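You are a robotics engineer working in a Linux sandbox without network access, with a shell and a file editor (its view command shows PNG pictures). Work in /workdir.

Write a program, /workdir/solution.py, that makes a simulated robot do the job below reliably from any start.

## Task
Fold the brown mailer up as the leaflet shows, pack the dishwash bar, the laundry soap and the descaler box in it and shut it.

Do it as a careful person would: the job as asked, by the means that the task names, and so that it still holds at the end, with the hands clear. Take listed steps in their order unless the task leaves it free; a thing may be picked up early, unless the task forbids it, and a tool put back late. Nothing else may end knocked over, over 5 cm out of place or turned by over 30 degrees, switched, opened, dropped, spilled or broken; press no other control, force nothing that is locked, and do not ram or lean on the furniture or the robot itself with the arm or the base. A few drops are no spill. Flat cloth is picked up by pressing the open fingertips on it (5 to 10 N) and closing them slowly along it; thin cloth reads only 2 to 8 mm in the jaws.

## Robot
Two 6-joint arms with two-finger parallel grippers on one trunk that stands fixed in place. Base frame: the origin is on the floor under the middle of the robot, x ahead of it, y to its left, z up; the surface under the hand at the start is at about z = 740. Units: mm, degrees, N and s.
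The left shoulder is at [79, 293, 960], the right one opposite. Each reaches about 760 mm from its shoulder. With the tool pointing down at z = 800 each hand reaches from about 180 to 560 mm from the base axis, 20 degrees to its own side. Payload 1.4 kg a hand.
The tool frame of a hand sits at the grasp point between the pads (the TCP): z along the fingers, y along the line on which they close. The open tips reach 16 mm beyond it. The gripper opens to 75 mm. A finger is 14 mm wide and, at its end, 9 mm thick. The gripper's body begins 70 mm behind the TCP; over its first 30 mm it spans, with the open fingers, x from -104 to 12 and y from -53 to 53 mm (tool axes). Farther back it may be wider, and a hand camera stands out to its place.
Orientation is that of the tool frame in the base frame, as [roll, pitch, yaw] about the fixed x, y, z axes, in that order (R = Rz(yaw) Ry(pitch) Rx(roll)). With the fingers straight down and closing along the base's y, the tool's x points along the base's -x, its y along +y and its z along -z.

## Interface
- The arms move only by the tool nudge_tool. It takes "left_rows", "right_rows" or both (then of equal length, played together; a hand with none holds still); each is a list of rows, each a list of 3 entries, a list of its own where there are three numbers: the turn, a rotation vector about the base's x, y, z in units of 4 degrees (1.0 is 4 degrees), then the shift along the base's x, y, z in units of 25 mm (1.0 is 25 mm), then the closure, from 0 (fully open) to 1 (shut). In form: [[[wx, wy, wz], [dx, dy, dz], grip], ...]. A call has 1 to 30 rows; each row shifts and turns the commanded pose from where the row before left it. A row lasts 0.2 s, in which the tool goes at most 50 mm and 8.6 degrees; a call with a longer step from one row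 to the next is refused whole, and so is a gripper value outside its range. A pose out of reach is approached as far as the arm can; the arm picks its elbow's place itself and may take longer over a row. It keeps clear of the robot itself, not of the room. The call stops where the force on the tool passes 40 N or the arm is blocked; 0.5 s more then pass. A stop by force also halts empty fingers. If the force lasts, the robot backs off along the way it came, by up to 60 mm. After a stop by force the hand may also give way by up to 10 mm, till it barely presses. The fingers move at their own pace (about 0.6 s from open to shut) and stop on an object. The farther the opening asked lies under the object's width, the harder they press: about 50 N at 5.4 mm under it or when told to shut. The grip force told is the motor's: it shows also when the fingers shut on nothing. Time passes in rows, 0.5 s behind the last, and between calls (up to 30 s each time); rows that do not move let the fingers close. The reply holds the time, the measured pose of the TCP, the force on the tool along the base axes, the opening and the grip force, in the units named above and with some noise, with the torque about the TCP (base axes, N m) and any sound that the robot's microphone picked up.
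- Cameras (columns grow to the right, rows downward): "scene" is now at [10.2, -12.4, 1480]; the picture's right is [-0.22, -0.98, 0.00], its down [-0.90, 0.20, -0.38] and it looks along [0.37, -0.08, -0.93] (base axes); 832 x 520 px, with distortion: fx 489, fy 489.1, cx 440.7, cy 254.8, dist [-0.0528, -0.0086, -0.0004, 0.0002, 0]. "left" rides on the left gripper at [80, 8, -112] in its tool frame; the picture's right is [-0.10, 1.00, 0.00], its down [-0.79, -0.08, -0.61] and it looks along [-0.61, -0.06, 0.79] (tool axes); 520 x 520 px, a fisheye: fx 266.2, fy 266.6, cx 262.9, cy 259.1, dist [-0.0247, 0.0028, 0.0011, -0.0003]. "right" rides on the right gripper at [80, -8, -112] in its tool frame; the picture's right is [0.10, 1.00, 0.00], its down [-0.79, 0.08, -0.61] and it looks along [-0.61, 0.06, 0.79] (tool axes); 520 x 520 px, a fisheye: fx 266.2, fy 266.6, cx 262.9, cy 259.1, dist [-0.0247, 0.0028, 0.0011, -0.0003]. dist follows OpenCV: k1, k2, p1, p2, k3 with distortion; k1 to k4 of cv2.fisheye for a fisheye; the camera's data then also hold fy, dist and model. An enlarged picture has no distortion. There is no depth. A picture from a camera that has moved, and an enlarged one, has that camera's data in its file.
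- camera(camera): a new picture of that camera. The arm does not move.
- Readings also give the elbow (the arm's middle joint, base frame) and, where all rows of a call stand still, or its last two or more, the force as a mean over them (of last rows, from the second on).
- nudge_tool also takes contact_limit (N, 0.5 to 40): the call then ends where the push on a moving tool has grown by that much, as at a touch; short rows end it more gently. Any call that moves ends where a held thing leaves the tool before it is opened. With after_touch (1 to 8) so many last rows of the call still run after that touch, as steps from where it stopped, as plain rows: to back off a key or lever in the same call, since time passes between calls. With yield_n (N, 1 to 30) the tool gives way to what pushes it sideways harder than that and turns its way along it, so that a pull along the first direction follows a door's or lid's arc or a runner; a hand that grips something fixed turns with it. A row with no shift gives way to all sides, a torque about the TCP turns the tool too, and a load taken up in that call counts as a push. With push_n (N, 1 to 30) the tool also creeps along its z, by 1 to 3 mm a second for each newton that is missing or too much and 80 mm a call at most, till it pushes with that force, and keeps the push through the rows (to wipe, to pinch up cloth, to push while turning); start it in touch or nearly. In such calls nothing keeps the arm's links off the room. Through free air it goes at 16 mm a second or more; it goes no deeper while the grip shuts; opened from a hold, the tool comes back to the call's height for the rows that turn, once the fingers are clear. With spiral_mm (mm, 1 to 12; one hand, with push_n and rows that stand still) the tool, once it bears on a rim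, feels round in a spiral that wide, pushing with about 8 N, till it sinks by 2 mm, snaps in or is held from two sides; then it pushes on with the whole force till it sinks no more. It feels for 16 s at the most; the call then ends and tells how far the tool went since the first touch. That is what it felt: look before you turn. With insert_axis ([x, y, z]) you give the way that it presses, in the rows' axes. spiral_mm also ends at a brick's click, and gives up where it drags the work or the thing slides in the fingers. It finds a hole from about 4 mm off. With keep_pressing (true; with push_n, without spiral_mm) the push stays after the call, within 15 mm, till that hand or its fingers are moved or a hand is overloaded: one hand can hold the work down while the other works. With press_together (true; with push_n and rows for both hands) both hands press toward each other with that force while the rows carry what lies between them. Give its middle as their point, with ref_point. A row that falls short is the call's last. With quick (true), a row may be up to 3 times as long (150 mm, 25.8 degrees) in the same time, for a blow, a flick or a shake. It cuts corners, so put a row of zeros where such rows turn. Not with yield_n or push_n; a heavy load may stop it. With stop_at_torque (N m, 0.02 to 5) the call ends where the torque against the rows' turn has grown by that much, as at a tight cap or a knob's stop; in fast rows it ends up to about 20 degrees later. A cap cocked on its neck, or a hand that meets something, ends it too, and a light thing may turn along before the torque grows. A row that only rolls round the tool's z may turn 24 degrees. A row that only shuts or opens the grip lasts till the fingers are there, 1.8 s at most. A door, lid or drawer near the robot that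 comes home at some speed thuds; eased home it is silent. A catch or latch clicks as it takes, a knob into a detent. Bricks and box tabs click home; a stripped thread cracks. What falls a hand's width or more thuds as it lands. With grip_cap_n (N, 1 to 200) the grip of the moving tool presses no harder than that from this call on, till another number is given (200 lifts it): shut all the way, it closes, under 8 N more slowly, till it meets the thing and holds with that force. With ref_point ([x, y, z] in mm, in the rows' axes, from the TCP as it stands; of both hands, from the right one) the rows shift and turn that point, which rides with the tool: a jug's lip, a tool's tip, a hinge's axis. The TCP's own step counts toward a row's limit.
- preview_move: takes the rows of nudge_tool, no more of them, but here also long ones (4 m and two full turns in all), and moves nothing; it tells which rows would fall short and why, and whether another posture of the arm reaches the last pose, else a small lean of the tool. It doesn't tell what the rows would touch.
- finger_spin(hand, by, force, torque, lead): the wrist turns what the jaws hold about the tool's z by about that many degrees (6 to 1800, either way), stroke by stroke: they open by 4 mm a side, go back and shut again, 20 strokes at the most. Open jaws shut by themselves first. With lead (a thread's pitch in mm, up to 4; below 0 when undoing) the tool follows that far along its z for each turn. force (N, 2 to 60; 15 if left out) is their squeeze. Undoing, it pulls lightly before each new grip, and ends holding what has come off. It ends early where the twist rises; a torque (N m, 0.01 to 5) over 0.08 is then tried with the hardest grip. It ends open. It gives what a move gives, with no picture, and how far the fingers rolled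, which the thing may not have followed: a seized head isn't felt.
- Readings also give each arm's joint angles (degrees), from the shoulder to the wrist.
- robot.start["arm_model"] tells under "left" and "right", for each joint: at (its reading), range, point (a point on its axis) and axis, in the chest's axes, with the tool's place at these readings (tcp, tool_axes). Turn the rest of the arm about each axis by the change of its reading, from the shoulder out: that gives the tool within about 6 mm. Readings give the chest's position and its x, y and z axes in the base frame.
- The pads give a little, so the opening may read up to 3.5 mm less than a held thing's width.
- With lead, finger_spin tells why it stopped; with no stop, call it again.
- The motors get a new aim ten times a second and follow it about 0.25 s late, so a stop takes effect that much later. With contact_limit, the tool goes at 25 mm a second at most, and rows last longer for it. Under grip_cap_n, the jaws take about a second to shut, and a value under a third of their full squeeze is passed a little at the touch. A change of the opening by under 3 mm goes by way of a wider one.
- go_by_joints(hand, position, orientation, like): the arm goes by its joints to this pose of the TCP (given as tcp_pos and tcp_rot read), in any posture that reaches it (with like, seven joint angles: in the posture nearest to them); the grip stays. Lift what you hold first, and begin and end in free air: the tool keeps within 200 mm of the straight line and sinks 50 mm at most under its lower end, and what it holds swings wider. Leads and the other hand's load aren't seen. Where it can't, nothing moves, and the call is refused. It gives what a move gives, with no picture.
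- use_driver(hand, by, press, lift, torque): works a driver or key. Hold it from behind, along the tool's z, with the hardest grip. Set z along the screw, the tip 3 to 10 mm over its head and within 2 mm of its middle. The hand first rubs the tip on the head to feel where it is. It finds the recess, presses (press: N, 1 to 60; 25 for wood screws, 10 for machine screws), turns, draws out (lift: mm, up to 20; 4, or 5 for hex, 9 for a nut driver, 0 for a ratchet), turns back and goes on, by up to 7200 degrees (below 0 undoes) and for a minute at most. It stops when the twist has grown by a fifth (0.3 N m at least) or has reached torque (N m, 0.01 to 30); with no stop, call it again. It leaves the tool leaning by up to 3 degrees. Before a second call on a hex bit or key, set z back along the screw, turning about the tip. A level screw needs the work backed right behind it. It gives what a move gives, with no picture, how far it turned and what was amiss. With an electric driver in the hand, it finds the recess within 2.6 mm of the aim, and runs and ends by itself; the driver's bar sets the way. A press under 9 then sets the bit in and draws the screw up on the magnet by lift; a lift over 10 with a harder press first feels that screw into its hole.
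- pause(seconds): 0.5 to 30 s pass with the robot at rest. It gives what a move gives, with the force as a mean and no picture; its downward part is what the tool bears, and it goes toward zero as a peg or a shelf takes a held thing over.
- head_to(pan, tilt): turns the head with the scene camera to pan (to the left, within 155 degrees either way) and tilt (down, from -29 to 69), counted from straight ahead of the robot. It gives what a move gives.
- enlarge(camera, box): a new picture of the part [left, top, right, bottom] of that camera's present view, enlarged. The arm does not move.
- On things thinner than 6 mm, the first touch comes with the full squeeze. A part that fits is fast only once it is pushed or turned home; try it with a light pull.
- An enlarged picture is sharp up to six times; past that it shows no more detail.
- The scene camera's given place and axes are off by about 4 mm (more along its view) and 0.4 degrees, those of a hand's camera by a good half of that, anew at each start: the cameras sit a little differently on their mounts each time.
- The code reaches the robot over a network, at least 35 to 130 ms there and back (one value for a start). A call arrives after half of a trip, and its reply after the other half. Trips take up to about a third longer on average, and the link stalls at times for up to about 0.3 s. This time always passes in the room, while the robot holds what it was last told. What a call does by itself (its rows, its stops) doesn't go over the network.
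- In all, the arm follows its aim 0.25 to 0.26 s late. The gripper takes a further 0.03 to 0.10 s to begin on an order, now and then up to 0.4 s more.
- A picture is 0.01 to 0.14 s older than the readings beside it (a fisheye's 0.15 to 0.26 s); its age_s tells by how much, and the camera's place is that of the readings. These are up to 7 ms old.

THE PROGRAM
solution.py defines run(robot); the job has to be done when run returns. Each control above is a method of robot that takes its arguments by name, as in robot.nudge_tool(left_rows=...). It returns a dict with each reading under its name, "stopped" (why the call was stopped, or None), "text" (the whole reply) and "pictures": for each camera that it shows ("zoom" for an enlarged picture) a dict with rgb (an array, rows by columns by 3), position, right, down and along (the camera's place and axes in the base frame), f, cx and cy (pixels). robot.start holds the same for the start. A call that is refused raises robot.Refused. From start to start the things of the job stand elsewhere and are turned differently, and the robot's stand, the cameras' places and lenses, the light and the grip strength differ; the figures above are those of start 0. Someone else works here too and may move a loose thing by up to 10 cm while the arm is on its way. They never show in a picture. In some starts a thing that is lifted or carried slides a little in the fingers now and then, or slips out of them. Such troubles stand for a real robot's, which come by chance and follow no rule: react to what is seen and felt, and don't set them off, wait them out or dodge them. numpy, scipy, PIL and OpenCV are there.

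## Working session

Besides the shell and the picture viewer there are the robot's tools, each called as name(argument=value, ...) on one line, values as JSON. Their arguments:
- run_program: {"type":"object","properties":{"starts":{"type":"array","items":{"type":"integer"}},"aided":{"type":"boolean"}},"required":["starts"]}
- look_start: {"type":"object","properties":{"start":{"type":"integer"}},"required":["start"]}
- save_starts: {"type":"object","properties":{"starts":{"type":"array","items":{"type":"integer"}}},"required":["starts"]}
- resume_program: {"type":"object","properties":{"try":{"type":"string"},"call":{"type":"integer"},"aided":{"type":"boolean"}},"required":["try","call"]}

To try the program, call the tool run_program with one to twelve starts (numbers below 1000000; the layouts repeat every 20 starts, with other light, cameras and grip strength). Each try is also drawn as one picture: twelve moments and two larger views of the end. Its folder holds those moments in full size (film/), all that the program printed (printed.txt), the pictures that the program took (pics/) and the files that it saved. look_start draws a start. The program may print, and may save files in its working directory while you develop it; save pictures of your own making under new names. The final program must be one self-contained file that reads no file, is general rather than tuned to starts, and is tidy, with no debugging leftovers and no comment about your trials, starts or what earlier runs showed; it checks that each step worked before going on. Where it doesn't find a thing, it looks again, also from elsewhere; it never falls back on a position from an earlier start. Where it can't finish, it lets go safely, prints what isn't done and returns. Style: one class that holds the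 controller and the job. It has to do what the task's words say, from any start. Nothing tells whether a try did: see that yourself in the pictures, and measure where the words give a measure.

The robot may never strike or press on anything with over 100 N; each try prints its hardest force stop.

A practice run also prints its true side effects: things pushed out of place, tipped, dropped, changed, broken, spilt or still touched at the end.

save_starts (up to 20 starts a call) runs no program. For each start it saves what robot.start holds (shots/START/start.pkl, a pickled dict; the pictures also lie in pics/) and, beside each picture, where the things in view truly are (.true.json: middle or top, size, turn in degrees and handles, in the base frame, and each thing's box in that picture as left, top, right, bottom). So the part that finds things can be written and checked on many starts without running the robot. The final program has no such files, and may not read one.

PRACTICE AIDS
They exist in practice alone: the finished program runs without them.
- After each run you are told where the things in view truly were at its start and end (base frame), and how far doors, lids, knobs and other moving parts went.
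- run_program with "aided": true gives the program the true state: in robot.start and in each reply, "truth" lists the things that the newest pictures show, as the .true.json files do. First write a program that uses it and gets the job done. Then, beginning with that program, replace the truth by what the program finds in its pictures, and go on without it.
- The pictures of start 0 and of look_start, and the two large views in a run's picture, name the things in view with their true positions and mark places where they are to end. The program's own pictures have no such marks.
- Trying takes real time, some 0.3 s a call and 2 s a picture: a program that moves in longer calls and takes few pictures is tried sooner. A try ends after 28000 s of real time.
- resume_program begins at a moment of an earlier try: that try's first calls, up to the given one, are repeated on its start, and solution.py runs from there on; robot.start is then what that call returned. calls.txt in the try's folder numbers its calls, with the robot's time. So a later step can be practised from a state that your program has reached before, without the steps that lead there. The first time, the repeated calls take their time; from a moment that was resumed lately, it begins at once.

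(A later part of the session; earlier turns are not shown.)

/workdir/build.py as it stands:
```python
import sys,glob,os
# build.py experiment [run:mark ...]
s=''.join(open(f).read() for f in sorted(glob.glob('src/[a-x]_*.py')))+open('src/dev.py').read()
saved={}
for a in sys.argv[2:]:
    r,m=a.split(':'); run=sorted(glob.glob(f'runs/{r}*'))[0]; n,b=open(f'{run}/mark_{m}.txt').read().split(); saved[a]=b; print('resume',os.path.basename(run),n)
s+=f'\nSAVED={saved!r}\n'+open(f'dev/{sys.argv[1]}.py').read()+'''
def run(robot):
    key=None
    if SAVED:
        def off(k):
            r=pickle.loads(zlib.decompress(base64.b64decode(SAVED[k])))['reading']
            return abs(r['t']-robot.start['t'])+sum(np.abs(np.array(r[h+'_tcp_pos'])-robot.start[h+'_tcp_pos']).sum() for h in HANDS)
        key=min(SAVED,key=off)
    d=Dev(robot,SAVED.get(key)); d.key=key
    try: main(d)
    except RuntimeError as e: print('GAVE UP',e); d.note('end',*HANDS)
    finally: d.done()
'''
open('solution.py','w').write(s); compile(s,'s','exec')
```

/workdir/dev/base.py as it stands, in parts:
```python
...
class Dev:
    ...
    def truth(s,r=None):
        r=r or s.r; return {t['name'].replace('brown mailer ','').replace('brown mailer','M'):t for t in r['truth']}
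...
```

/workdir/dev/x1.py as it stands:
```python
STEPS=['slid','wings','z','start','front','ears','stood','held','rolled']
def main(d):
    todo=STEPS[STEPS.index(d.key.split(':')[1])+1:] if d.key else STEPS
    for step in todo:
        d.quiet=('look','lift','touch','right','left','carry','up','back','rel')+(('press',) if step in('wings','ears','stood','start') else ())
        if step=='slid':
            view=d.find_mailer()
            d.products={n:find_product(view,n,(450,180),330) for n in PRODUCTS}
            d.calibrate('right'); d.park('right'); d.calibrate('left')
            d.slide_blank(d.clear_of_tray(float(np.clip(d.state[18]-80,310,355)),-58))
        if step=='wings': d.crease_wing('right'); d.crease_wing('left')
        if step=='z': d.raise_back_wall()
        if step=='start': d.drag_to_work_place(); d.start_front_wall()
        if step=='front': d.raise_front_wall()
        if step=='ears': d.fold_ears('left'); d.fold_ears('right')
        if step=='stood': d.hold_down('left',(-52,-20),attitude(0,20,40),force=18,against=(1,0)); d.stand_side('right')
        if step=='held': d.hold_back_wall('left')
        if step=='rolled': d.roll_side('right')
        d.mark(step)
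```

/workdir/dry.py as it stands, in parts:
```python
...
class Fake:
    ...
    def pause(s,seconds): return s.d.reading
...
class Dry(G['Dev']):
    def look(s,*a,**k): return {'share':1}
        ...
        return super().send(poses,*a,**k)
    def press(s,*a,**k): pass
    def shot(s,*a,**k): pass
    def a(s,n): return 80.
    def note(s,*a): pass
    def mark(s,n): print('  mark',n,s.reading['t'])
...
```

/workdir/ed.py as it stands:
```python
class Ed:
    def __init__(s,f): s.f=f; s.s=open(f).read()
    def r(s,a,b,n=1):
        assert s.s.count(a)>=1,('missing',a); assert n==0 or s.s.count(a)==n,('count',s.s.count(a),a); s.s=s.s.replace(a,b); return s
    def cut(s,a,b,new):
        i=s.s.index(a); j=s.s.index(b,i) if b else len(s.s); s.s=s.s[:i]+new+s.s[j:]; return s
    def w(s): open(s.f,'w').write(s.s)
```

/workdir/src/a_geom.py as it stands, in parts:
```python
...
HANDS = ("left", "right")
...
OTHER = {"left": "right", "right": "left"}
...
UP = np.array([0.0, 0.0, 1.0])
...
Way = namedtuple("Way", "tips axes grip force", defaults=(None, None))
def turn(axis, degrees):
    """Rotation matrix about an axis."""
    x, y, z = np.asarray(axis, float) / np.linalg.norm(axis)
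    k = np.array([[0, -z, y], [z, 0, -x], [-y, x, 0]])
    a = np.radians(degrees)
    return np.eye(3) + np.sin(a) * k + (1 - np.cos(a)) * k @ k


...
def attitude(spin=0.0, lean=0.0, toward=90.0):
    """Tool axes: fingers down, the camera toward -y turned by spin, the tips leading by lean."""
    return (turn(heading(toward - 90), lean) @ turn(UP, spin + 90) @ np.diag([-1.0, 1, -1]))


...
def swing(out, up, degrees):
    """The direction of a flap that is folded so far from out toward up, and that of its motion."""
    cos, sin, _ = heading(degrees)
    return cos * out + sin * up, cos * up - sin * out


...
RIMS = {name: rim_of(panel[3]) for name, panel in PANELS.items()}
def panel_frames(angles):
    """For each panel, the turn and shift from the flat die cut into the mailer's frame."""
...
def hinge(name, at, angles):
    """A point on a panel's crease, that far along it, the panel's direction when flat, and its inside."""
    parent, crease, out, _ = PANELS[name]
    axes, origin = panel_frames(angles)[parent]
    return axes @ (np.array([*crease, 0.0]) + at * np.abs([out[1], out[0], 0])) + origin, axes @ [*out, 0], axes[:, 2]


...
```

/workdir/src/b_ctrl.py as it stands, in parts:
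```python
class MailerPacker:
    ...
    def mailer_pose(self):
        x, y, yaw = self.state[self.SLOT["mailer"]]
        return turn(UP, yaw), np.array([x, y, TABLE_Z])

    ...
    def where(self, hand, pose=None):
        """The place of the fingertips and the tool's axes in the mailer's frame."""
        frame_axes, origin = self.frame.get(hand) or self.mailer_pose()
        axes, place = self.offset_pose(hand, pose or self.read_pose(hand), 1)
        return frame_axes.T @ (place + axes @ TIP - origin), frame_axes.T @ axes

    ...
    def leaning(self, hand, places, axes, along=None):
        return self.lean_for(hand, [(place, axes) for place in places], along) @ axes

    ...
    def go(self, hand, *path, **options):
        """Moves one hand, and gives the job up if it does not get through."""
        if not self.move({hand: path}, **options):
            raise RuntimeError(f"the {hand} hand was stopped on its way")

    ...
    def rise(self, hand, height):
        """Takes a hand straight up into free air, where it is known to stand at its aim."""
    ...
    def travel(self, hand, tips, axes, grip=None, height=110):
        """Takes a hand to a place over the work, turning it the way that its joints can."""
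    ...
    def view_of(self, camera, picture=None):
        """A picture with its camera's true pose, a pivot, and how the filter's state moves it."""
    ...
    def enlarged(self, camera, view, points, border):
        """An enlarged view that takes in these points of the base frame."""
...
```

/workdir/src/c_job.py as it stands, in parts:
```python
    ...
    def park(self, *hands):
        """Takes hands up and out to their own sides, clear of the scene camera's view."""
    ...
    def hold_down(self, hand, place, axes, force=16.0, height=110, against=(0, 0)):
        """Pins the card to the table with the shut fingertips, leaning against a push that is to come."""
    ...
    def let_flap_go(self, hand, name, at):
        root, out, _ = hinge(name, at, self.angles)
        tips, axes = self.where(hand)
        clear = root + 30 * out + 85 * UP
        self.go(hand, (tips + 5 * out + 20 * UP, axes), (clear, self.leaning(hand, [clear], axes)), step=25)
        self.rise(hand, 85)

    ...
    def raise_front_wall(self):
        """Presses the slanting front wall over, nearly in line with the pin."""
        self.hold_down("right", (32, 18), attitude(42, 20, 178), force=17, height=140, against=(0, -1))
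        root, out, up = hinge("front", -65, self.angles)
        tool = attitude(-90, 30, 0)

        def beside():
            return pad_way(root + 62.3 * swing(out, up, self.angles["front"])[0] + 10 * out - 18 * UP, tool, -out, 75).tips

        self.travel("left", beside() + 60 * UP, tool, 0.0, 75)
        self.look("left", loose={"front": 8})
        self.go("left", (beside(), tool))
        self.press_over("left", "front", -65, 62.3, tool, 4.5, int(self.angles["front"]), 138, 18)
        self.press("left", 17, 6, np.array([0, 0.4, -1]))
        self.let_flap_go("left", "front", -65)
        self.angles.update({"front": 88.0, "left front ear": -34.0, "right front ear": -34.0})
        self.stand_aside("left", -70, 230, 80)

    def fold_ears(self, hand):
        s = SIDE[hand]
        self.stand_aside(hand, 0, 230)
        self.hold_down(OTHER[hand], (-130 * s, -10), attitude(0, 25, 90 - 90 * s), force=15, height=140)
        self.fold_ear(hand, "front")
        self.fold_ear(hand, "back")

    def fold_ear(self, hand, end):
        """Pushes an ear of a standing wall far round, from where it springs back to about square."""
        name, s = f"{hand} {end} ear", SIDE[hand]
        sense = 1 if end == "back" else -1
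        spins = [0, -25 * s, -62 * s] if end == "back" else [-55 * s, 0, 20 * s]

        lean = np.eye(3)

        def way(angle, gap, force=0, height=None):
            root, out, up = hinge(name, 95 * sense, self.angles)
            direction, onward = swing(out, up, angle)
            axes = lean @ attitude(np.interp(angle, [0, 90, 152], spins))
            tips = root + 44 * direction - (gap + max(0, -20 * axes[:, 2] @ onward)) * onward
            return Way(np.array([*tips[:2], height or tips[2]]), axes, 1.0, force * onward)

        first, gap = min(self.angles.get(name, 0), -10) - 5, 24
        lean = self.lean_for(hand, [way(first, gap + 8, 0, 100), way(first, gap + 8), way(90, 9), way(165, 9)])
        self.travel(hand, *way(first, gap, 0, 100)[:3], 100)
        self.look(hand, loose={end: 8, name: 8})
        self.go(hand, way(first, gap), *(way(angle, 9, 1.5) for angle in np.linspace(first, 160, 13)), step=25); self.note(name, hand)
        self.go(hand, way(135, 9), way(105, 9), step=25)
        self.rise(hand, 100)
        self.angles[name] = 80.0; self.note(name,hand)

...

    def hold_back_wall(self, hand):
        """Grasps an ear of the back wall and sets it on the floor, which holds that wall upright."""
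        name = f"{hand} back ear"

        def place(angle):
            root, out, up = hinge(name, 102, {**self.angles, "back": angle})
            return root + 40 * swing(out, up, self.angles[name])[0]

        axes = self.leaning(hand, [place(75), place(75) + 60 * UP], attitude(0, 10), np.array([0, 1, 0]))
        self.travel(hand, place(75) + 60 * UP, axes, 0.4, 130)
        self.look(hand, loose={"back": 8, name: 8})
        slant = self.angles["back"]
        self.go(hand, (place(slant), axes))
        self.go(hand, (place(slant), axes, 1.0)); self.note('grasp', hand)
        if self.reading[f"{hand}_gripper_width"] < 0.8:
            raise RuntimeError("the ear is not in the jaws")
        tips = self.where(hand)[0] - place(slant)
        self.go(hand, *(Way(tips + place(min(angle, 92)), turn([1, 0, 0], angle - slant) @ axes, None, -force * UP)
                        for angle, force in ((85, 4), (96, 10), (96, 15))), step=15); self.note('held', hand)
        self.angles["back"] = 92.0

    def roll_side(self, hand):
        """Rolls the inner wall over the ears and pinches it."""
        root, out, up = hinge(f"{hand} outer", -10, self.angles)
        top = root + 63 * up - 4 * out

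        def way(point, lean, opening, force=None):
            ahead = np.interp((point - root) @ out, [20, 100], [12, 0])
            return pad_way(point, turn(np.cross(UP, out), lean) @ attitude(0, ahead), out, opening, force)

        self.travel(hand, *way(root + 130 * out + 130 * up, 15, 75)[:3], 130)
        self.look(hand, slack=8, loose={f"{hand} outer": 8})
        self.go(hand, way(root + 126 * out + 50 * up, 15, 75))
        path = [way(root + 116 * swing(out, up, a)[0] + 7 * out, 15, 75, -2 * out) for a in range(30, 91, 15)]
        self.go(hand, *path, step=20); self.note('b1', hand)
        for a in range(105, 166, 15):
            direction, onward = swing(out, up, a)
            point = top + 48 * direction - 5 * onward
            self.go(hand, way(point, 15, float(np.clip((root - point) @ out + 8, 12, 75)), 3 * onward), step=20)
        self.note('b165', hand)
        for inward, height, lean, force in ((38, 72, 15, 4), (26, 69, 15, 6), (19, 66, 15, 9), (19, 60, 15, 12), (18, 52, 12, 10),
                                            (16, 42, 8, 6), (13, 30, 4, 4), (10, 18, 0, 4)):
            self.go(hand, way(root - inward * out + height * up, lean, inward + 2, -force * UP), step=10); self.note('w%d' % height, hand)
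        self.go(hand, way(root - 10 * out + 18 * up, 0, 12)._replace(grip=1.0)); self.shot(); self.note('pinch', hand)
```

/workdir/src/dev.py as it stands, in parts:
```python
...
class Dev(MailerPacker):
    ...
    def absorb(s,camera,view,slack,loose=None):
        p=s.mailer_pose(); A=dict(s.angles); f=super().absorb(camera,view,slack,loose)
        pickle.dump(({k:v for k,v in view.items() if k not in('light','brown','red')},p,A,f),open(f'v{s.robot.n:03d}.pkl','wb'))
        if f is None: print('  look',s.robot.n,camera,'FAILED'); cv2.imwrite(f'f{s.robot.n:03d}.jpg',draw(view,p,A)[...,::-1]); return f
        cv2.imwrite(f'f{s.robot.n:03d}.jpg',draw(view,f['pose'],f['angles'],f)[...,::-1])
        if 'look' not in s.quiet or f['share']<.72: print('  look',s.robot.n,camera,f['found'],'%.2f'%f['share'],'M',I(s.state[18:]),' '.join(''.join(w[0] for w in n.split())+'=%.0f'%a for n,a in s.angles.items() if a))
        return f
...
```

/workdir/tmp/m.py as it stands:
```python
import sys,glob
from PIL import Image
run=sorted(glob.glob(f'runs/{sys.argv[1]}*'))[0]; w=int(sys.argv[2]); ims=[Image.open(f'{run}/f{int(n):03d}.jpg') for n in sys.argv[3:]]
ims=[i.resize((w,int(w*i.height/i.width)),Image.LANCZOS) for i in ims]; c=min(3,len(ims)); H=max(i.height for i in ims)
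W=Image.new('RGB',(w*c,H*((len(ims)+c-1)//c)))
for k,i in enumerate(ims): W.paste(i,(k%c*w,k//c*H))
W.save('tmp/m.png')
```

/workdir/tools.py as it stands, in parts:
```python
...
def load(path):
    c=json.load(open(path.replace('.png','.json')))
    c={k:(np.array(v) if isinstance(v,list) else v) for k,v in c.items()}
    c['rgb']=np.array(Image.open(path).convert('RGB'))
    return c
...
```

```bash
cd /workdir; python3 - <<'E'
from ed import Ed
Ed('src/c_job.py').r('''        self.press("left", 17, 6, np.array([0, 0.4, -1]))
''','''        for force in (12, 17, 22, 27):
            self.press("left", force, 1.6, np.array([0, 0.3, -1])); self.note('fp', 'left')
            if self.where("left")[0][2] < 19:
                break
        self.reading = self.robot.pause(seconds=5)
''').r("first, gap = min(self.angles.get(name, 0), -10) - 5, 24","first, gap = min(self.angles.get(name, 0), -10) - 5, 24").r('''hand, (-130 * s, -10)''','''hand, (-130 * s, -10)''',0) if False else None
e=Ed('src/c_job.py').r('''        self.press("left", 17, 6, np.array([0, 0.4, -1]))
''','''        for force in (12, 17, 22, 27):
            self.press("left", force, 1.6, np.array([0, 0.3, -1])); self.note('fp', 'left')
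            if self.where("left")[0][2] < 19:
                break
        self.reading = self.robot.pause(seconds=5)
''').w()
Ed('src/dev.py').r("    def absorb(s,camera,view,slack,loose=None):\n","""    cheat=False
    def true_angles(s):
        N={'front':'front wall','back':'back wall','lid':'lid','tuck':'tuck'}
        for h in HANDS: N.update({f'{h} back ear':f'{h} back ear',f'{h} front ear':f'{h} front ear',f'{h} wing':f'{h} lid wing',f'{h} outer':f'{h} outer wall',f'{h} top':f'{h} wall top',f'{h} inner':f'{h} inner wall'})
        return {k:s.a(v) for k,v in N.items() if s.a(v) is not None}
    def absorb(s,camera,view,slack,loose=None):
        if s.cheat: s.angles.update(s.true_angles()); loose={n:1. for n in s.angles}
""").r("s.log.append((s.n,k,","s.log.append((s.n,k,").w()
Ed('dev/x1.py').r("    for step in todo:","    d.cheat=True\n    for step in todo:").w()
E
python3 - <<'E'
import pickle
L=pickle.load(open('/workdir/runs/079_start14/log.pkl','rb'))
print(sorted({t['name'] for n,k,r in L for t in r.get('truth',[])}))
print([t for t in L[-1][2]['truth'] if t['name']=='brown mailer'])
E
python3 build.py x1 064_start14:start && python3 dry.py 30
```

```text
['brown mailer', 'brown mailer back wall', 'brown mailer front wall', 'brown mailer inside', 'brown mailer left back ear', 'brown mailer left front ear', 'brown mailer left inner wall', 'brown mailer left lid wing', 'brown mailer left outer wall', 'brown mailer left wall top', 'brown mailer lid', 'brown mailer right back ear', 'brown mailer right front ear', 'brown mailer right inner wall', 'brown mailer right outer wall', 'brown mailer right wall top', 'descaler box', 'dishwash bar', 'laundry soap']
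[{'name': 'brown mailer', 'centre': [367.0, -152.0, 742.0], 'size': [216.0, 133.0, 3.0], 'yaw': -103.0, 'tilt': 0, 'foot_top_z': [740.0, 744.0]}]
resume 064_start14 129
dry 064_start14:start
  mark front 218.4
  mark ears 268.2
  mark stood 293.4
  mark held 299.6
  mark rolled 316.8
```

resume_program(try="064_start14", call=129, aided=true)

```text
start 14: the program ran to its end; ended at 281 s after 43 calls; force stops 2, the hardest at 46 N; side effects: parcel right front ear is still touched; parcel left side is still touched; picture: runs/080_start14/film.png
truly, at the start (base frame, mm): brown mailer middle [324.0, -141.0, 741.0], turned -85.0 degrees; dishwash bar middle [511.0, 231.0, 752.0], turned 101.0 degrees; brown mailer inside top [328.0, -141.0, 743.0], turned -85.0 degrees; laundry soap middle [428.0, 210.0, 752.0], turned 104.0 degrees; descaler box middle [346.0, 190.0, 752.0], turned 107.0 degrees; brown mailer left outer wall middle [312.0, -2.0, 741.0], turned to 0.0 degrees (shut 90.0, open 0.0); brown mailer back wall middle [422.0, -132.0, 741.0], turned to -0.0 degrees (shut 90.0, open 0.0); brown mailer front wall middle [227.0, -150.0, 741.0], turned to 0.0 degrees (shut 90.0, open 0.0); brown mailer left wall top middle [309.0, 33.0, 741.0], turned to 0.0 degrees (shut 90.0, open 0.0); brown mailer left back ear middle [409.0, 2.0, 741.0], turned to 0.0 degrees (shut 90.0, open 0.0); brown mailer left front ear middle [216.0, -15.0, 741.0], turned to -0.0 degrees (shut 90.0, open 0.0); bath cleaner card middle [246.0, 574.0, 778.0], turned -90.0 degrees; shelf divider middle [310.0, 397.0, 775.0], turned 0.0 degrees; brown mailer left inner wall middle [306.0, 67.0, 741.0], turned to 0.0 degrees (shut 90.0, open 0.0); shelf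 divider middle [360.0, 397.0, 775.0], turned 0.0 degrees; brown mailer right outer wall middle [336.0, -280.0, 741.0], turned to 0.0 degrees (shut 90.0, open 0.0)
truly, at the end (base frame, mm): brown mailer middle [366.0, -154.0, 741.0], turned -103.0 degrees; dishwash bar middle [511.0, 231.0, 752.0], turned 101.0 degrees; brown mailer inside top [370.0, -155.0, 743.0], turned -103.0 degrees; laundry soap middle [428.0, 210.0, 752.0], turned 104.0 degrees; descaler box middle [346.0, 190.0, 752.0], turned 107.0 degrees; brown mailer left outer wall middle [399.0, -18.0, 741.0], turned to -0.0 degrees (shut 90.0, open 0.0); brown mailer right front ear middle [249.0, -256.0, 769.0], turned to -43.6 degrees (shut 90.0, open 0.0); brown mailer left front ear middle [352.0, -37.0, 775.0], turned to 80.6 degrees (shut 90.0, open 0.0); brown mailer left wall top middle [407.0, 16.0, 742.0], turned to 0.8 degrees (shut 90.0, open 0.0); brown mailer left back ear middle [435.0, -61.0, 778.0], turned to 87.2 degrees (shut 90.0, open 0.0); brown mailer left inner wall middle [415.0, 50.0, 742.0], turned to 0.0 degrees (shut 90.0, open 0.0); brown mailer front wall middle [298.0, -137.0, 773.0], turned to 82.8 degrees (shut 90.0, open 0.0); brown mailer right outer wall middle [334.0, -290.0, 742.0], turned to 0.0 degrees (shut 90.0, open 0.0); brown mailer right wall top middle [326.0, -324.0, 742.0], turned to 0.3 degrees (shut 90.0, open 0.0); brown mailer back wall middle [439.0, -171.0, 772.0], turned to 75.5 degrees (shut 90.0, open 0.0); brown mailer right inner wall middle [318.0, -357.0, 742.0], turned to 0.0 degrees (shut 90.0, open 0.0)
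truly, parts that move: brown mailer left outer wall turns from 90 (shut) to 0 (open) degrees: 0 at the start, 0 to 0.7 on the way, -0 at the end; brown mailer back wall turns from 90 (shut) to 0 (open) degrees: -0 at the start, -0 to 75.6 on the way, 75.5 at the end; brown mailer front wall turns from 90 (shut) to 0 (open) degrees: 0 at the start, 0 to 161.6 on the way, 82.8 at the end; brown mailer left wall top turns from 90 (shut) to 0 (open) degrees: 0 at the start, 0 to 0.8 on the way, 0.8 at the end; brown mailer left back ear turns from 90 (shut) to 0 (open) degrees: 0 at the start, -14.5 to 168.4 on the way, 87.2 at the end; brown mailer left front ear turns from 90 (shut) to 0 (open) degrees: -0 at the start, -78.8 to 159 on the way, 80.6 at the end; brown mailer left inner wall turns from 90 (shut) to 0 (open) degrees: 0 at the start, 0 to 0 on the way, 0 at the end; brown mailer right outer wall turns from 90 (shut) to 0 (open) degrees: 0 at the start, 0 to 0.1 on the way, 0 at the end
133 press 1.8 r:36,14,2 lag-9,17,6 F1,2,18 w0.0 rbe=-15 lbe=-14 M=(361,-151,-99,0)
   STOP 137 stopped in row 8 (right hand): the force on the tool passed its limit at 40 N (the readings are from after the stop); the commanded pose is now the measured one
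139 front l:-61,-8,45 lag9,0,2 F-2,-5,4 w32.9 r:37,15,1 lag-9,16,4 F1,5,24 w0.0 lfe=0 low=0 l=-71 rbe=-14 fw=131 bw=72 M=(369,-152,-103,0)
140 press 13.9 l:-60,-2,38 lag9,2,9 F-4,-6,10 w32.9 lfe=-14 fw=142 rfe=-14
140 fp l:-60,-2,38 lag9,2,9 F-4,-6,10 w32.9 
141 press 7.2 l:-60,1,33 lag9,3,11 F-5,-8,15 w32.8 lfe=-33 fw=148 rfe=-33
141 fp l:-60,1,33 lag9,3,11 F-5,-8,15 w32.8 
142 press 11.8 l:-60,5,24 lag9,3,13 F-8,-10,21 w32.9 lfe=-77 fw=161 rfe=-77
142 fp l:-60,5,24 lag9,3,13 F-8,-10,21 w32.9 
143 press 2.2 l:-60,5,23 lag9,3,14 F-9,-13,27 w32.9 lfe=-79 fw=162 rfe=-79
143 fp l:-60,5,23 lag9,3,14 F-9,-13,27 w32.9 
MARK front 146 t 238.1 lfe=-45 rlw=90 l=-71 rbe=-14 fw=96 bw=72 lbe=-14 rfe=-45 M=(369,-152,-103,0)
  look 154 left 147 0.57 M 361,-156,-103 rw=90 lw=94 b=72 l=-71 lbe=-14 rbe=-14 f=96 lfe=-45 lo=-0 lt=-0 li=-0 rfe=-45 ro=-0 rt=0
   STOP 172 stopped in row 5 (right hand): the force on the tool passed its limit at 46 N (the readings are from after the stop); the commanded pose is now the measured one
GAVE UP the right hand was stopped on its way
172 end l:-124,-8,4 lag0,0,0 F-2,1,4 w0.2 r:115,-119,43 lag0,0,0 F2,1,16 w0.0 lfe=81 lwt=1 rbe=-18 fw=83 bw=76 lbe=87 rfe=-44 llw=95 M=(366,-154,-103,0)
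```

```bash
cd /workdir; python3 - <<'E'
from ed import Ed
e=Ed('src/c_job.py').cut("        for force in (12, 17, 22, 27):","        self.reading = self.robot.pause(seconds=5)\n        self.let_flap_go",'''        for force in (12, 15, 17, 19, 21):
            self.press("left", force, 1.4, np.array([0, 0.3, -1])); self.note('fp', 'left')
            if self.where("left")[0][2] < 33:
                break
''')
e.cut("    def hold_back_wall","    def roll_side",'''    def hold_wall(self, hand, end):
        """Grasps an ear of a wall and sets it on the floor, which holds that wall upright."""
        name, sense = f"{hand} {end} ear", 1 if end == "back" else -1

        def place(angle):
            root, out, up = hinge(name, 102 * sense, {**self.angles, end: angle})
            return root + 40 * swing(out, up, self.angles[name])[0]

        axes = self.leaning(hand, [place(75), place(75) + 60 * UP], attitude(0, 10), np.array([0, 1, 0]))
        self.travel(hand, place(75) + 60 * UP, axes, 0.4, 100)
        self.look(hand, loose={end: 8, name: 8})
        slant = self.angles[end]
        self.go(hand, (place(slant), axes))
        self.go(hand, (place(slant), axes, 1.0)); self.note('grasp', hand)
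        if self.reading[f"{hand}_gripper_width"] < 0.8:
            raise RuntimeError("the ear is not in the jaws")
        tips = self.where(hand)[0] - place(slant)
        self.go(hand, *(Way(tips + place(min(angle, 92)), turn([sense, 0, 0], angle - slant) @ axes, None, -force * UP)
                        for angle, force in (((slant + 92) / 2, 4), (96, 10), (96, 15))), step=15); self.note('held', hand)
        self.angles[end] = 92.0

    def let_go(self, hand, grip=0.5, height=100):
        self.go(hand, self.where(hand))
        self.go(hand, (*self.where(hand), grip))
        self.rise(hand, height)

''').w()
Ed('dev/x1.py').r("d.hold_back_wall('left')","d.hold_wall('left','front'); d.let_go('left'); d.hold_wall('left','back')").w()
E
python3 build.py x1 064_start14:start && python3 dry.py 30
```

```text
resume 064_start14 129
dry 064_start14:start
  mark front 218.4
  mark ears 268.2
  mark stood 293.4
  mark held 306.0
  mark rolled 323.2
```

resume_program(try="064_start14", call=129, aided=true)

```text
start 14: the program ran to its end; ended at 341 s after 88 calls; force stops 0; side effects: parcel left front ear is still touched; parcel left back ear is still touched; picture: runs/081_start14/film.png
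truly, at the start (base frame, mm): brown mailer middle [324.0, -141.0, 741.0], turned -85.0 degrees; dishwash bar middle [511.0, 231.0, 752.0], turned 101.0 degrees; brown mailer inside top [328.0, -141.0, 743.0], turned -85.0 degrees; laundry soap middle [428.0, 210.0, 752.0], turned 104.0 degrees; descaler box middle [346.0, 190.0, 752.0], turned 107.0 degrees; brown mailer left outer wall middle [312.0, -2.0, 741.0], turned to 0.0 degrees (shut 90.0, open 0.0); brown mailer back wall middle [422.0, -132.0, 741.0], turned to -0.0 degrees (shut 90.0, open 0.0); brown mailer front wall middle [227.0, -150.0, 741.0], turned to 0.0 degrees (shut 90.0, open 0.0); brown mailer left wall top middle [309.0, 33.0, 741.0], turned to 0.0 degrees (shut 90.0, open 0.0); brown mailer left back ear middle [409.0, 2.0, 741.0], turned to 0.0 degrees (shut 90.0, open 0.0); brown mailer left front ear middle [216.0, -15.0, 741.0], turned to -0.0 degrees (shut 90.0, open 0.0); bath cleaner card middle [246.0, 574.0, 778.0], turned -90.0 degrees; shelf divider middle [310.0, 397.0, 775.0], turned 0.0 degrees; brown mailer left inner wall middle [306.0, 67.0, 741.0], turned to 0.0 degrees (shut 90.0, open 0.0); shelf divider middle [360.0, 397.0, 775.0], turned 0.0 degrees; brown mailer right outer wall middle [336.0, -280.0, 741.0], turned to 0.0 degrees (shut 90.0, open 0.0)
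truly, at the end (base frame, mm): brown mailer middle [379.0, -154.0, 744.0], turned -97.0 degrees; dishwash bar middle [511.0, 231.0, 752.0], turned 101.0 degrees; brown mailer inside top [383.0, -155.0, 745.0], turned -97.0 degrees; laundry soap middle [428.0, 210.0, 752.0], turned 104.0 degrees; descaler box middle [346.0, 190.0, 752.0], turned 107.0 degrees; brown mailer left front ear middle [355.0, -45.0, 777.0], turned to 88.4 degrees (shut 90.0, open 0.0); brown mailer left outer wall middle [397.0, -16.0, 744.0], turned to 0.5 degrees (shut 90.0, open 0.0); brown mailer left back ear middle [447.0, -53.0, 782.0], turned to 82.4 degrees (shut 90.0, open 0.0); brown mailer left wall top middle [401.0, 19.0, 744.0], turned to 0.4 degrees (shut 90.0, open 0.0); brown mailer right inner wall middle [358.0, -337.0, 810.0], turned to 3.1 degrees (shut 90.0, open 0.0); brown mailer front wall middle [312.0, -146.0, 777.0], turned to 86.1 degrees (shut 90.0, open 0.0); brown mailer left inner wall middle [406.0, 53.0, 745.0], turned to 0.1 degrees (shut 90.0, open 0.0); brown mailer right wall top middle [360.0, -315.0, 784.0], turned to 9.8 degrees (shut 90.0, open 0.0); brown mailer right outer wall middle [363.0, -287.0, 762.0], turned to 36.7 degrees (shut 90.0, open 0.0); brown mailer right front ear middle [329.0, -255.0, 777.0], turned to 88.5 degrees (shut 90.0, open 0.0); brown mailer right back ear middle [419.0, -269.0, 782.0], turned to 82.2 degrees (shut 90.0, open 0.0)
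truly, parts that move: brown mailer left outer wall turns from 90 (shut) to 0 (open) degrees: 0 at the start, 0 to 0.7 on the way, 0.5 at the end; brown mailer back wall turns from 90 (shut) to 0 (open) degrees: -0 at the start, -0 to 74.7 on the way, 67.3 at the end; brown mailer front wall turns from 90 (shut) to 0 (open) degrees: 0 at the start, 0 to 144.3 on the way, 86.1 at the end; brown mailer left wall top turns from 90 (shut) to 0 (open) degrees: 0 at the start, 0 to 0.5 on the way, 0.4 at the end; brown mailer left back ear turns from 90 (shut) to 0 (open) degrees: 0 at the start, -14.5 to 168.2 on the way, 82.4 at the end; brown mailer left front ear turns from 90 (shut) to 0 (open) degrees: -0 at the start, -21.8 to 161.1 on the way, 88.4 at the end; brown mailer left inner wall turns from 90 (shut) to 0 (open) degrees: 0 at the start, 0 to 0.2 on the way, 0.1 at the end; brown mailer right outer wall turns from 90 (shut) to 0 (open) degrees: 0 at the start, 0 to 81.8 on the way, 36.7 at the end
133 press 1.6 r:37,14,2 lag-8,17,5 F1,2,18 w0.0 low=0 rbe=-15 lbe=-14 M=(360,-151,-99,0)
137 front l:-65,-23,40 lag4,-15,-3 F-1,-6,3 w33.1 r:38,15,2 lag-8,17,5 F0,3,17 w0.0 l=-71 rbe=-14 fw=122 M=(364,-152,-101,0)
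138 press 10.0 l:-65,-16,33 lag4,-11,0 F-3,-6,10 w33.2 lfe=-7 fw=138 rfe=-7
138 fp l:-65,-16,33 lag4,-11,0 F-3,-6,10 w33.2 
139 press 4.3 l:-65,-14,30 lag4,-10,2 F-4,-8,15 w33.2 lfe=-18 fw=143 rfe=-18
139 fp l:-65,-14,30 lag4,-10,2 F-4,-8,15 w33.2 
MARK front 142 t 230.3 lfe=-8 rlw=90 l=-71 rbe=-14 fw=85 bw=73 lbe=-14 rfe=-8 M=(364,-152,-101,0)
  look 150 left FAILED
  look 152 left 163 0.56 M 360,-155,-102 rw=90 lw=94 b=73 l=-71 lbe=-14 rbe=-14 f=85 lfe=-8 lo=-0 lt=-0 li=-0 rfe=-8 ro=-0 rt=0
MARK ears 177 t 288.7 lfe=84 rlw=75 l=-82 rbe=83 fw=68 bw=67 lbe=86 rfe=89 llw=95 M=(377,-153,-96,0)
MARK stood 211 t 333.8 lfe=84 rlw=75 l=-82 rbe=82 fw=68 bw=67 lbe=86 row=37 rwt=10 rfe=88 riw=3 llw=95 M=(377,-153,-96,0)
216 grasp l:-107,-39,49 lag2,3,0 F0,0,0 w1.7 lfe=90 M=(376,-151,-96,0)
   SHORT 217 left hand out of reach, approached as far as the arm can: row 6 (row 6: joint 4 at its end (1 is at the shoulder); short by 9.0 mm and 4.0 degrees)
GAVE UP the left hand was stopped on its way
217 end l:-107,-19,38 lag0,0,0 F-3,-3,12 w1.7 r:170,-2,151 lag1,0,1 F1,0,-1 w75.0 lfe=88 fw=86 lbe=82 M=(379,-154,-97,2)
```

```bash
cd /workdir; cat lg.py; python3 lg.py 081 right 160 177; python3 tmp/m.py 081 420 150 152 $(ls runs/081*/f1[67]*.jpg | sed 's/.*f//;s/.jpg//' | head -4)
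```

```text
import pickle,sys,glob,numpy as np
from scipy.spatial.transform import Rotation as Rot
np.set_printoptions(precision=1,suppress=True,linewidth=220)
run=sorted(glob.glob('runs/*'))[-1] if sys.argv[1]=='last' else sorted(glob.glob(f'runs/{sys.argv[1]}*'))[0]
L=pickle.load(open(run+'/log.pkl','rb')); h=sys.argv[2]; a,b=int(sys.argv[3]),int(sys.argv[4])
M=None
for i,tag,r in L:
    for t in r.get('truth',[]):
        if t['name']=='brown mailer': M=t
    if not a<=i<=b or h+'_tcp_pos' not in r: continue
    MR=Rot.from_euler('z',M['yaw'],degrees=True).as_matrix(); MO=np.r_[M['centre'][:2],740]
    R=Rot.from_euler('xyz',r[h+'_tcp_rot'],degrees=True).as_matrix(); p=np.array(r[h+'_tcp_pos'])
    A={''.join(w[0] for w in t['name'].split()[2:]):t['now'] for t in r.get('truth',[]) if abs(t.get('now',0))>.25}
    W=r.get('where',{}).get(h)
    print(i,r['t'],*(('aim',W[1],'tip',W[0]) if W else ('read',MR.T@(p+16*R[:,2]-MO))),'F',MR.T@r[h+'_contact_force'],'w',r[h+'_gripper_width'],M['centre'][:2],M['yaw'],A,(r['stopped'] or '')[:30])
160 259.2 aim [139.7  -5.1  -6.9] tip [128.4 -13.6   2.3] F [ 1.1 -0.9 14.5] w 0.0 [363.0, -152.0] -102.0 {'rfe': -8.4, 'lbe': 86.7, 'rbe': -17.2, 'lfe': 84.5, 'llw': 95.4, 'lwt': 0.5, 'bw': 74.7} 
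161 260.7 aim [128.4 -13.6 150. ] tip [127.2 -15.  149.3] F [ 0.4  0.4 -1.4] w 0.0 [363.0, -153.0] -101.0 {'lbe': 85.9, 'lfe': 84.5, 'llw': 95.4, 'lwt': 0.5, 'bw': 74.6, 'rfe': -8.4, 'fw': 79.5, 'rbe': -17.0} 
162 262.2 aim [230.   0. 150.] tip [229.8  -1.  149.2] F [-0.9 -3.2 -0.3] w 0.0 [363.0, -153.0] -101.0 {'lbe': 85.9, 'lfe': 84.5, 'llw': 95.4, 'lwt': 0.5, 'bw': 74.6, 'fw': 79.5, 'l': -70.6} 
163 263.0 aim [230.   0. 150.] tip [229.8  -0.7 149.2] F [-0.4 -1.2 -0.3] w 0.0 [363.0, -153.0] -101.0 {'lbe': 85.9, 'lfe': 84.5, 'llw': 95.4, 'bw': 74.6, 'lwt': 0.5, 'rfe': -8.4, 'l': -70.6, 'fw': 79.5} 
164 265.3 aim [230.   0. 150.] tip [229.8  -0.7 149.3] F [-0.3 -1.  -0.4] w 0.0 [363.0, -153.0] -101.0 {'lfe': 84.5, 'lwt': 0.5, 'lbe': 85.9, 'fw': 79.5, 'bw': 74.6, 'llw': 95.4, 'rfe': -8.4} 
165 266.4 aim [230.  -0. 150.] tip [229.7  -0.6 149.3] F [-0.2 -1.1  0.3] w 0.0 [363.0, -153.0] -101.0 {'lwt': 0.5, 'lfe': 84.5, 'lbe': 85.9, 'fw': 79.5, 'bw': 74.6, 'llw': 95.4, 'rfe': -8.4} 
166 267.4 aim [230.  -0. 150.] tip [229.7  -0.6 149.3] F [-1.  -1.4  0.6] w 0.0 [363.0, -153.0] -101.0 {'lwt': 0.5, 'lfe': 84.5, 'lbe': 85.9, 'fw': 79.5, 'bw': 74.6, 'llw': 95.4, 'rfe': -8.4} 
167 269.1 read [235.9  -0.8 147.8] F [ 0.  -0.6 -0.5] w 0.0 [363.0, -153.0] -101.0 {'lwt': 0.5, 'lfe': 84.5, 'lbe': 85.9, 'fw': 79.5, 'bw': 74.6, 'llw': 95.4, 'rfe': -8.4} 
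168 271.6 aim [ 140.3 -109.3  100. ] tip [ 141.  -108.4   97.7] F [0.5 0.7 0.4] w 0.0 [363.0, -153.0] -101.0 {'lwt': 0.5, 'lfe': 84.5, 'lbe': 85.9, 'rfe': -8.4, 'fw': 79.5, 'bw': 74.6} 
170 277.1 aim [ 66.5 -54.2  34.4] tip [ 71.8 -49.   33.6] F [ 0.7  2.6 -1.2] w 0.0 [378.0, -153.0] -96.0 {'rfe': 172.0, 'lwt': 0.5, 'lfe': 84.3, 'lbe': 85.7, 'fw': 62.0, 'bw': 74.2} 
171 278.4 aim [102.3 -27.6  37.6] tip [102.6 -24.8  35.1] F [-0.5 -0.1  0.5] w 0.0 [378.0, -153.0] -96.0 {'rfe': 118.6, 'lwt': 0.5, 'lfe': 84.3, 'lbe': 85.7, 'fw': 64.7, 'rbe': -16.4} 
172 279.5 aim [102.6 -24.8 100. ] tip [102.3 -23.   98. ] F [ 1.1 -0.8 -0.8] w 0.0 [378.0, -153.0] -96.0 {'lwt': 0.5, 'lfe': 84.3, 'lbe': 85.7, 'rfe': 89.2, 'fw': 68.3, 'bw': 74.1, 'rbe': -16.4} 
173 281.0 aim [135.  115.9 100. ] tip [134.9 117.   97.5] F [ 0.9 -3.3  0.5] w 0.0 [378.0, -153.0] -96.0 {'lwt': 0.5, 'lfe': 84.3, 'lbe': 85.7, 'rlw': 89.9, 'rbe': -16.4, 'fw': 68.3, 'bw': 74.1} 
175 285.9 aim [64.9 59.3 35.7] tip [68.8 58.2 35.1] F [ 1.3 -3.3  1.1] w 0.0 [377.0, -153.0] -96.0 {'rbe': 160.6, 'lwt': 0.5, 'lfe': 84.3, 'lbe': 85.7, 'bw': 67.1, 'rlw': 75.2, 'rfe': 88.6, 'l': -81.9} 
176 287.6 aim [102.3  31.5  41.5] tip [103.   33.3  40.4] F [-0.3  0.4  0.1] w 0.0 [377.0, -153.0] -96.0 {'rbe': 105.9, 'lwt': 0.5, 'lfe': 84.3, 'lbe': 85.7, 'rfe': 88.6, 'bw': 67.3} 
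177 288.7 aim [103.   33.3 100. ] tip [103.5  32.9  98.6] F [-0.   0.3 -1. ] w 0.0 [377.0, -153.0] -96.0 {'lwt': 0.5, 'lfe': 84.2, 'lbe': 85.7, 'rbe': 83.0, 'rfe': 88.6, 'rlw': 75.2, 'bw': 67.3} 
```

View /workdir/tmp/m.png

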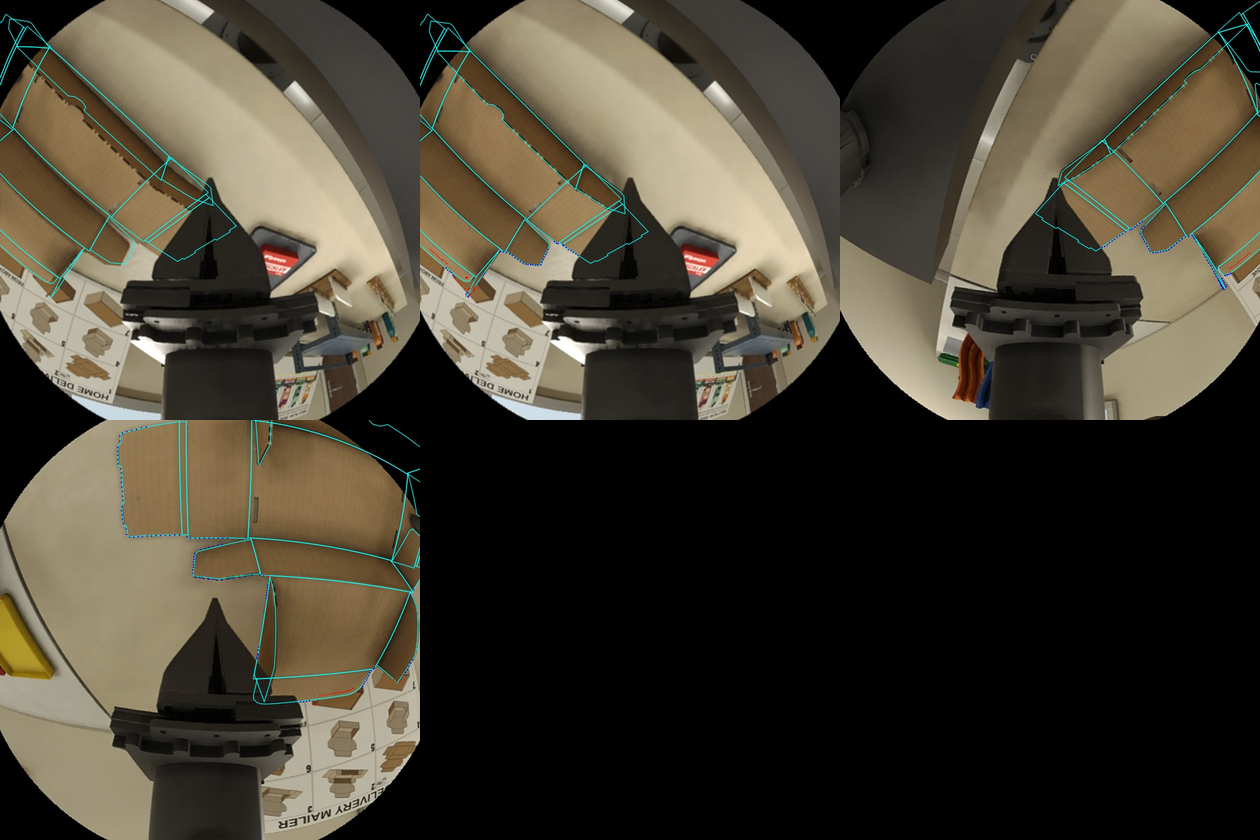

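```bash
cd /workdir; python3 - <<'E'
from ed import Ed
e=Ed('src/c_job.py').cut("        for force in (12, 15, 17, 19, 21):","        self.let_flap_go(\"left\", \"front\"",'''        tips, axes = self.where("left")
        pad = tips + axes[:, 1] * np.sign(axes[1, 1]) * -self.reading["left_gripper_width"] / 2
        self.press("left", 1120 / np.clip(np.linalg.norm((pad - root)[1:]), 45, 62), 8, np.array([0, 0.3, -1])); self.note('fp', 'left')
''')
e.r("self.hold_down(OTHER[hand], (-130 * s, -10), attitude(0, 25, 90 - 90 * s), force=15, height=140)","self.hold_down(OTHER[hand], (-58 * s, -12), attitude(0, 22, 90 - 90 * s), force=18, height=140)")
e.r("np.linspace(first, 160, 13)","np.linspace(first, 155, 13)")
e.r("attitude(0, 10), np.array([0, 1, 0]))\n        self.travel(hand, place(75)","attitude(0, 2 + 8 * sense), np.array([0, 1, 0]))\n        self.travel(hand, place(75)")
e.w()
Ed('src/dev.py').r("('light','brown','red')},p,A,f)","('light','brown','red')},p,A,f,s.true_angles(),s.robot.truth.get('brown mailer'))").r("    def a(s,n)","""    def collect(s):
        for h in HANDS: s.rise(h,150)
        s.park(*HANDS); v=s.view_of('scene'); R,t=s.mailer_pose()
        P=np.vstack([RIMS[n][0]@r.T+o for n,(r,o) in panel_frames(s.angles).items()])@R.T+t
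        s.absorb('scene',s.view_of('scene',s.enlarged('scene',v,P,12)),8)
    def a(s,n)""").w()
Ed('dev/x1.py').r("        d.mark(step)","        if step in('slid','wings','z','start','front','ears','stood'): d.collect()\n        d.mark(step)").w()
Ed('dry.py').r("    def press(s,*a,**k): pass","    def press(s,*a,**k): pass\n    def collect(s):\n        for h in s.aim: s.rise(h,150)\n        s.park('left','right')").w()
E
python3 build.py x1 064_start14:start && python3 dry.py 30
```

```text
resume 064_start14 129
dry 064_start14:start
  mark front 222.6
  mark ears 279.2
  mark stood 310.8
  mark held 324.6
  mark rolled 341.8
```

resume_program(try="064_start14", call=129, aided=true)

```text
start 14: the program crashed; ended at 215 s after 9 calls; force stops 0; side effects: parcel is still touched; parcel front is still touched; picture: runs/082_start14/film.png
truly, at the start (base frame, mm): brown mailer middle [324.0, -141.0, 741.0], turned -85.0 degrees; dishwash bar middle [511.0, 231.0, 752.0], turned 101.0 degrees; brown mailer inside top [328.0, -141.0, 743.0], turned -85.0 degrees; laundry soap middle [428.0, 210.0, 752.0], turned 104.0 degrees; descaler box middle [346.0, 190.0, 752.0], turned 107.0 degrees; brown mailer left outer wall middle [312.0, -2.0, 741.0], turned to 0.0 degrees (shut 90.0, open 0.0); brown mailer back wall middle [422.0, -132.0, 741.0], turned to -0.0 degrees (shut 90.0, open 0.0); brown mailer front wall middle [227.0, -150.0, 741.0], turned to 0.0 degrees (shut 90.0, open 0.0); brown mailer left wall top middle [309.0, 33.0, 741.0], turned to 0.0 degrees (shut 90.0, open 0.0); brown mailer left back ear middle [409.0, 2.0, 741.0], turned to 0.0 degrees (shut 90.0, open 0.0); brown mailer left front ear middle [216.0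, -15.0, 741.0], turned to -0.0 degrees (shut 90.0, open 0.0); bath cleaner card middle [246.0, 574.0, 778.0], turned -90.0 degrees; shelf divider middle [310.0, 397.0, 775.0], turned 0.0 degrees; brown mailer left inner wall middle [306.0, 67.0, 741.0], turned to 0.0 degrees (shut 90.0, open 0.0); shelf divider middle [360.0, 397.0, 775.0], turned 0.0 degrees; brown mailer right outer wall middle [336.0, -280.0, 741.0], turned to 0.0 degrees (shut 90.0, open 0.0)
truly, at the end (base frame, mm): brown mailer middle [364.0, -152.0, 741.0], turned -101.0 degrees; dishwash bar middle [511.0, 231.0, 752.0], turned 101.0 degrees; brown mailer inside top [368.0, -152.0, 743.0], turned -101.0 degrees; laundry soap middle [428.0, 210.0, 752.0], turned 104.0 degrees; descaler box middle [346.0, 190.0, 752.0], turned 107.0 degrees; brown mailer left front ear middle [342.0, -10.0, 766.0], turned to 1.0 degrees (shut 90.0, open 0.0); brown mailer front wall middle [317.0, -142.0, 767.0], turned to 124.5 degrees (shut 90.0, open 0.0); brown mailer back wall middle [439.0, -166.0, 772.0], turned to 72.9 degrees (shut 90.0, open 0.0); brown mailer left outer wall middle [391.0, -14.0, 741.0], turned to 0.0 degrees (shut 90.0, open 0.0); brown mailer right outer wall middle [337.0, -289.0, 742.0], turned to 0.5 degrees (shut 90.0, open 0.0); brown mailer right front ear middle [290.0, -274.0, 766.0], turned to 0.0 degrees (shut 90.0, open 0.0); brown mailer right back ear middle [420.0, -299.0, 768.0], turned to -14.4 degrees (shut 90.0, open 0.0); brown mailer left wall top middle [398.0, 20.0, 742.0], turned to 0.1 degrees (shut 90.0, open 0.0); brown mailer right wall top middle [331.0, -323.0, 742.0], turned to -0.1 degrees (shut 90.0, open 0.0); brown mailer left back ear middle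 [471.0, -36.0, 768.0], turned to -14.5 degrees (shut 90.0, open 0.0); brown mailer lid middle [511.0, -181.0, 804.0], turned to -70.5 degrees (shut 90.0, open 0.0)
truly, parts that move: brown mailer left outer wall turns from 90 (shut) to 0 (open) degrees: 0 at the start, 0 to 0.7 on the way, 0 at the end; brown mailer back wall turns from 90 (shut) to 0 (open) degrees: -0 at the start, -0 to 72.9 on the way, 72.9 at the end; brown mailer front wall turns from 90 (shut) to 0 (open) degrees: 0 at the start, 0 to 124.5 on the way, 124.5 at the end; brown mailer left wall top turns from 90 (shut) to 0 (open) degrees: 0 at the start, 0 to 0.2 on the way, 0.1 at the end; brown mailer left back ear turns from 90 (shut) to 0 (open) degrees: 0 at the start, -14.5 to 0 on the way, -14.5 at the end; brown mailer left front ear turns from 90 (shut) to 0 (open) degrees: -0 at the start, -0 to 1.3 on the way, 1 at the end; brown mailer left inner wall turns from 90 (shut) to 0 (open) degrees: 0 at the start, 0 to 0 on the way, 0 at the end; brown mailer right outer wall turns from 90 (shut) to 0 (open) degrees: 0 at the start, 0 to 0.5 on the way, 0.5 at the end
133 press 1.7 r:36,14,2 lag-8,17,5 F0,3,18 w0.0 rbe=-15 lbe=-14 M=(361,-151,-99,0)
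137 front l:-65,-22,40 lag4,-14,-2 F0,-5,3 w33.4 r:38,15,2 lag-8,17,5 F1,4,18 w0.0 low=0 rbe=-14 fw=124 M=(364,-152,-101,0)
Traceback (most recent call last):
  File "solution.py", line 1156, in run
    try: main(d)
         ~~~~^^^
  File "solution.py", line 1140, in main
    if step=='front': d.raise_front_wall()
                      ~~~~~~~~~~~~~~~~~~^^
  File "solution.py", line 949, in raise_front_wall
    self.press("left", 1120 / np.clip(np.linalg.norm((pad - root)[1:]), 45, 62), 8, np.array([0, 0.3, -1])); self.note('fp', 'left')
    ~~~~~~~~~~^^^^^^^^^^^^^^^^^^^^^^^^^^^^^^^^^^^^^^^^^^^^^^^^^^^^^^^^^^^^^^^^^^^^^^^^^^^^^^^^^^^^^^^^^^^^^
  File "solution.py", line 535, in press
    self.reading = self.robot.nudge_tool(**{f"{hand}_rows": rows}, push_n=force, insert_axis=axis.tolist())
                   ~~~~~~~~~~~~~~~~~~~~~^^^^^^^^^^^^^^^^^^^^^^^^^^^^^^^^^^^^^^^^^^^^^^^^^^^^^^^^^^^^^^^^^^^
  File "solution.py", line 1054, in f
    r=getattr(s.r,k)(**kw); s.n+=1; s.eat(r); s.log.append((s.n,k,{a:b for a,b in r.items() if a not in('pictures','arm_model')}))
Refused: the rows must be a list of 1 to 30 entries
```

```bash
cd /workdir; python3 - <<'E'
from ed import Ed
Ed('src/c_job.py').r("45, 62), 8, np.array([0, 0.3, -1])); self.note('fp', 'left')","45, 62), 4, np.array([0, 0.3, -1]))\n        self.reading = self.robot.pause(seconds=4); self.note('fp', 'left')").w()
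Ed('dry.py').r("def press(s,*a,**k): pass","def press(s,h,f,seconds=1,*a,**k): assert seconds<=6 and 1<=f<=30,(f,seconds)").w()
E
python3 build.py x1 064_start14:start
```

```text
resume 064_start14 129
```

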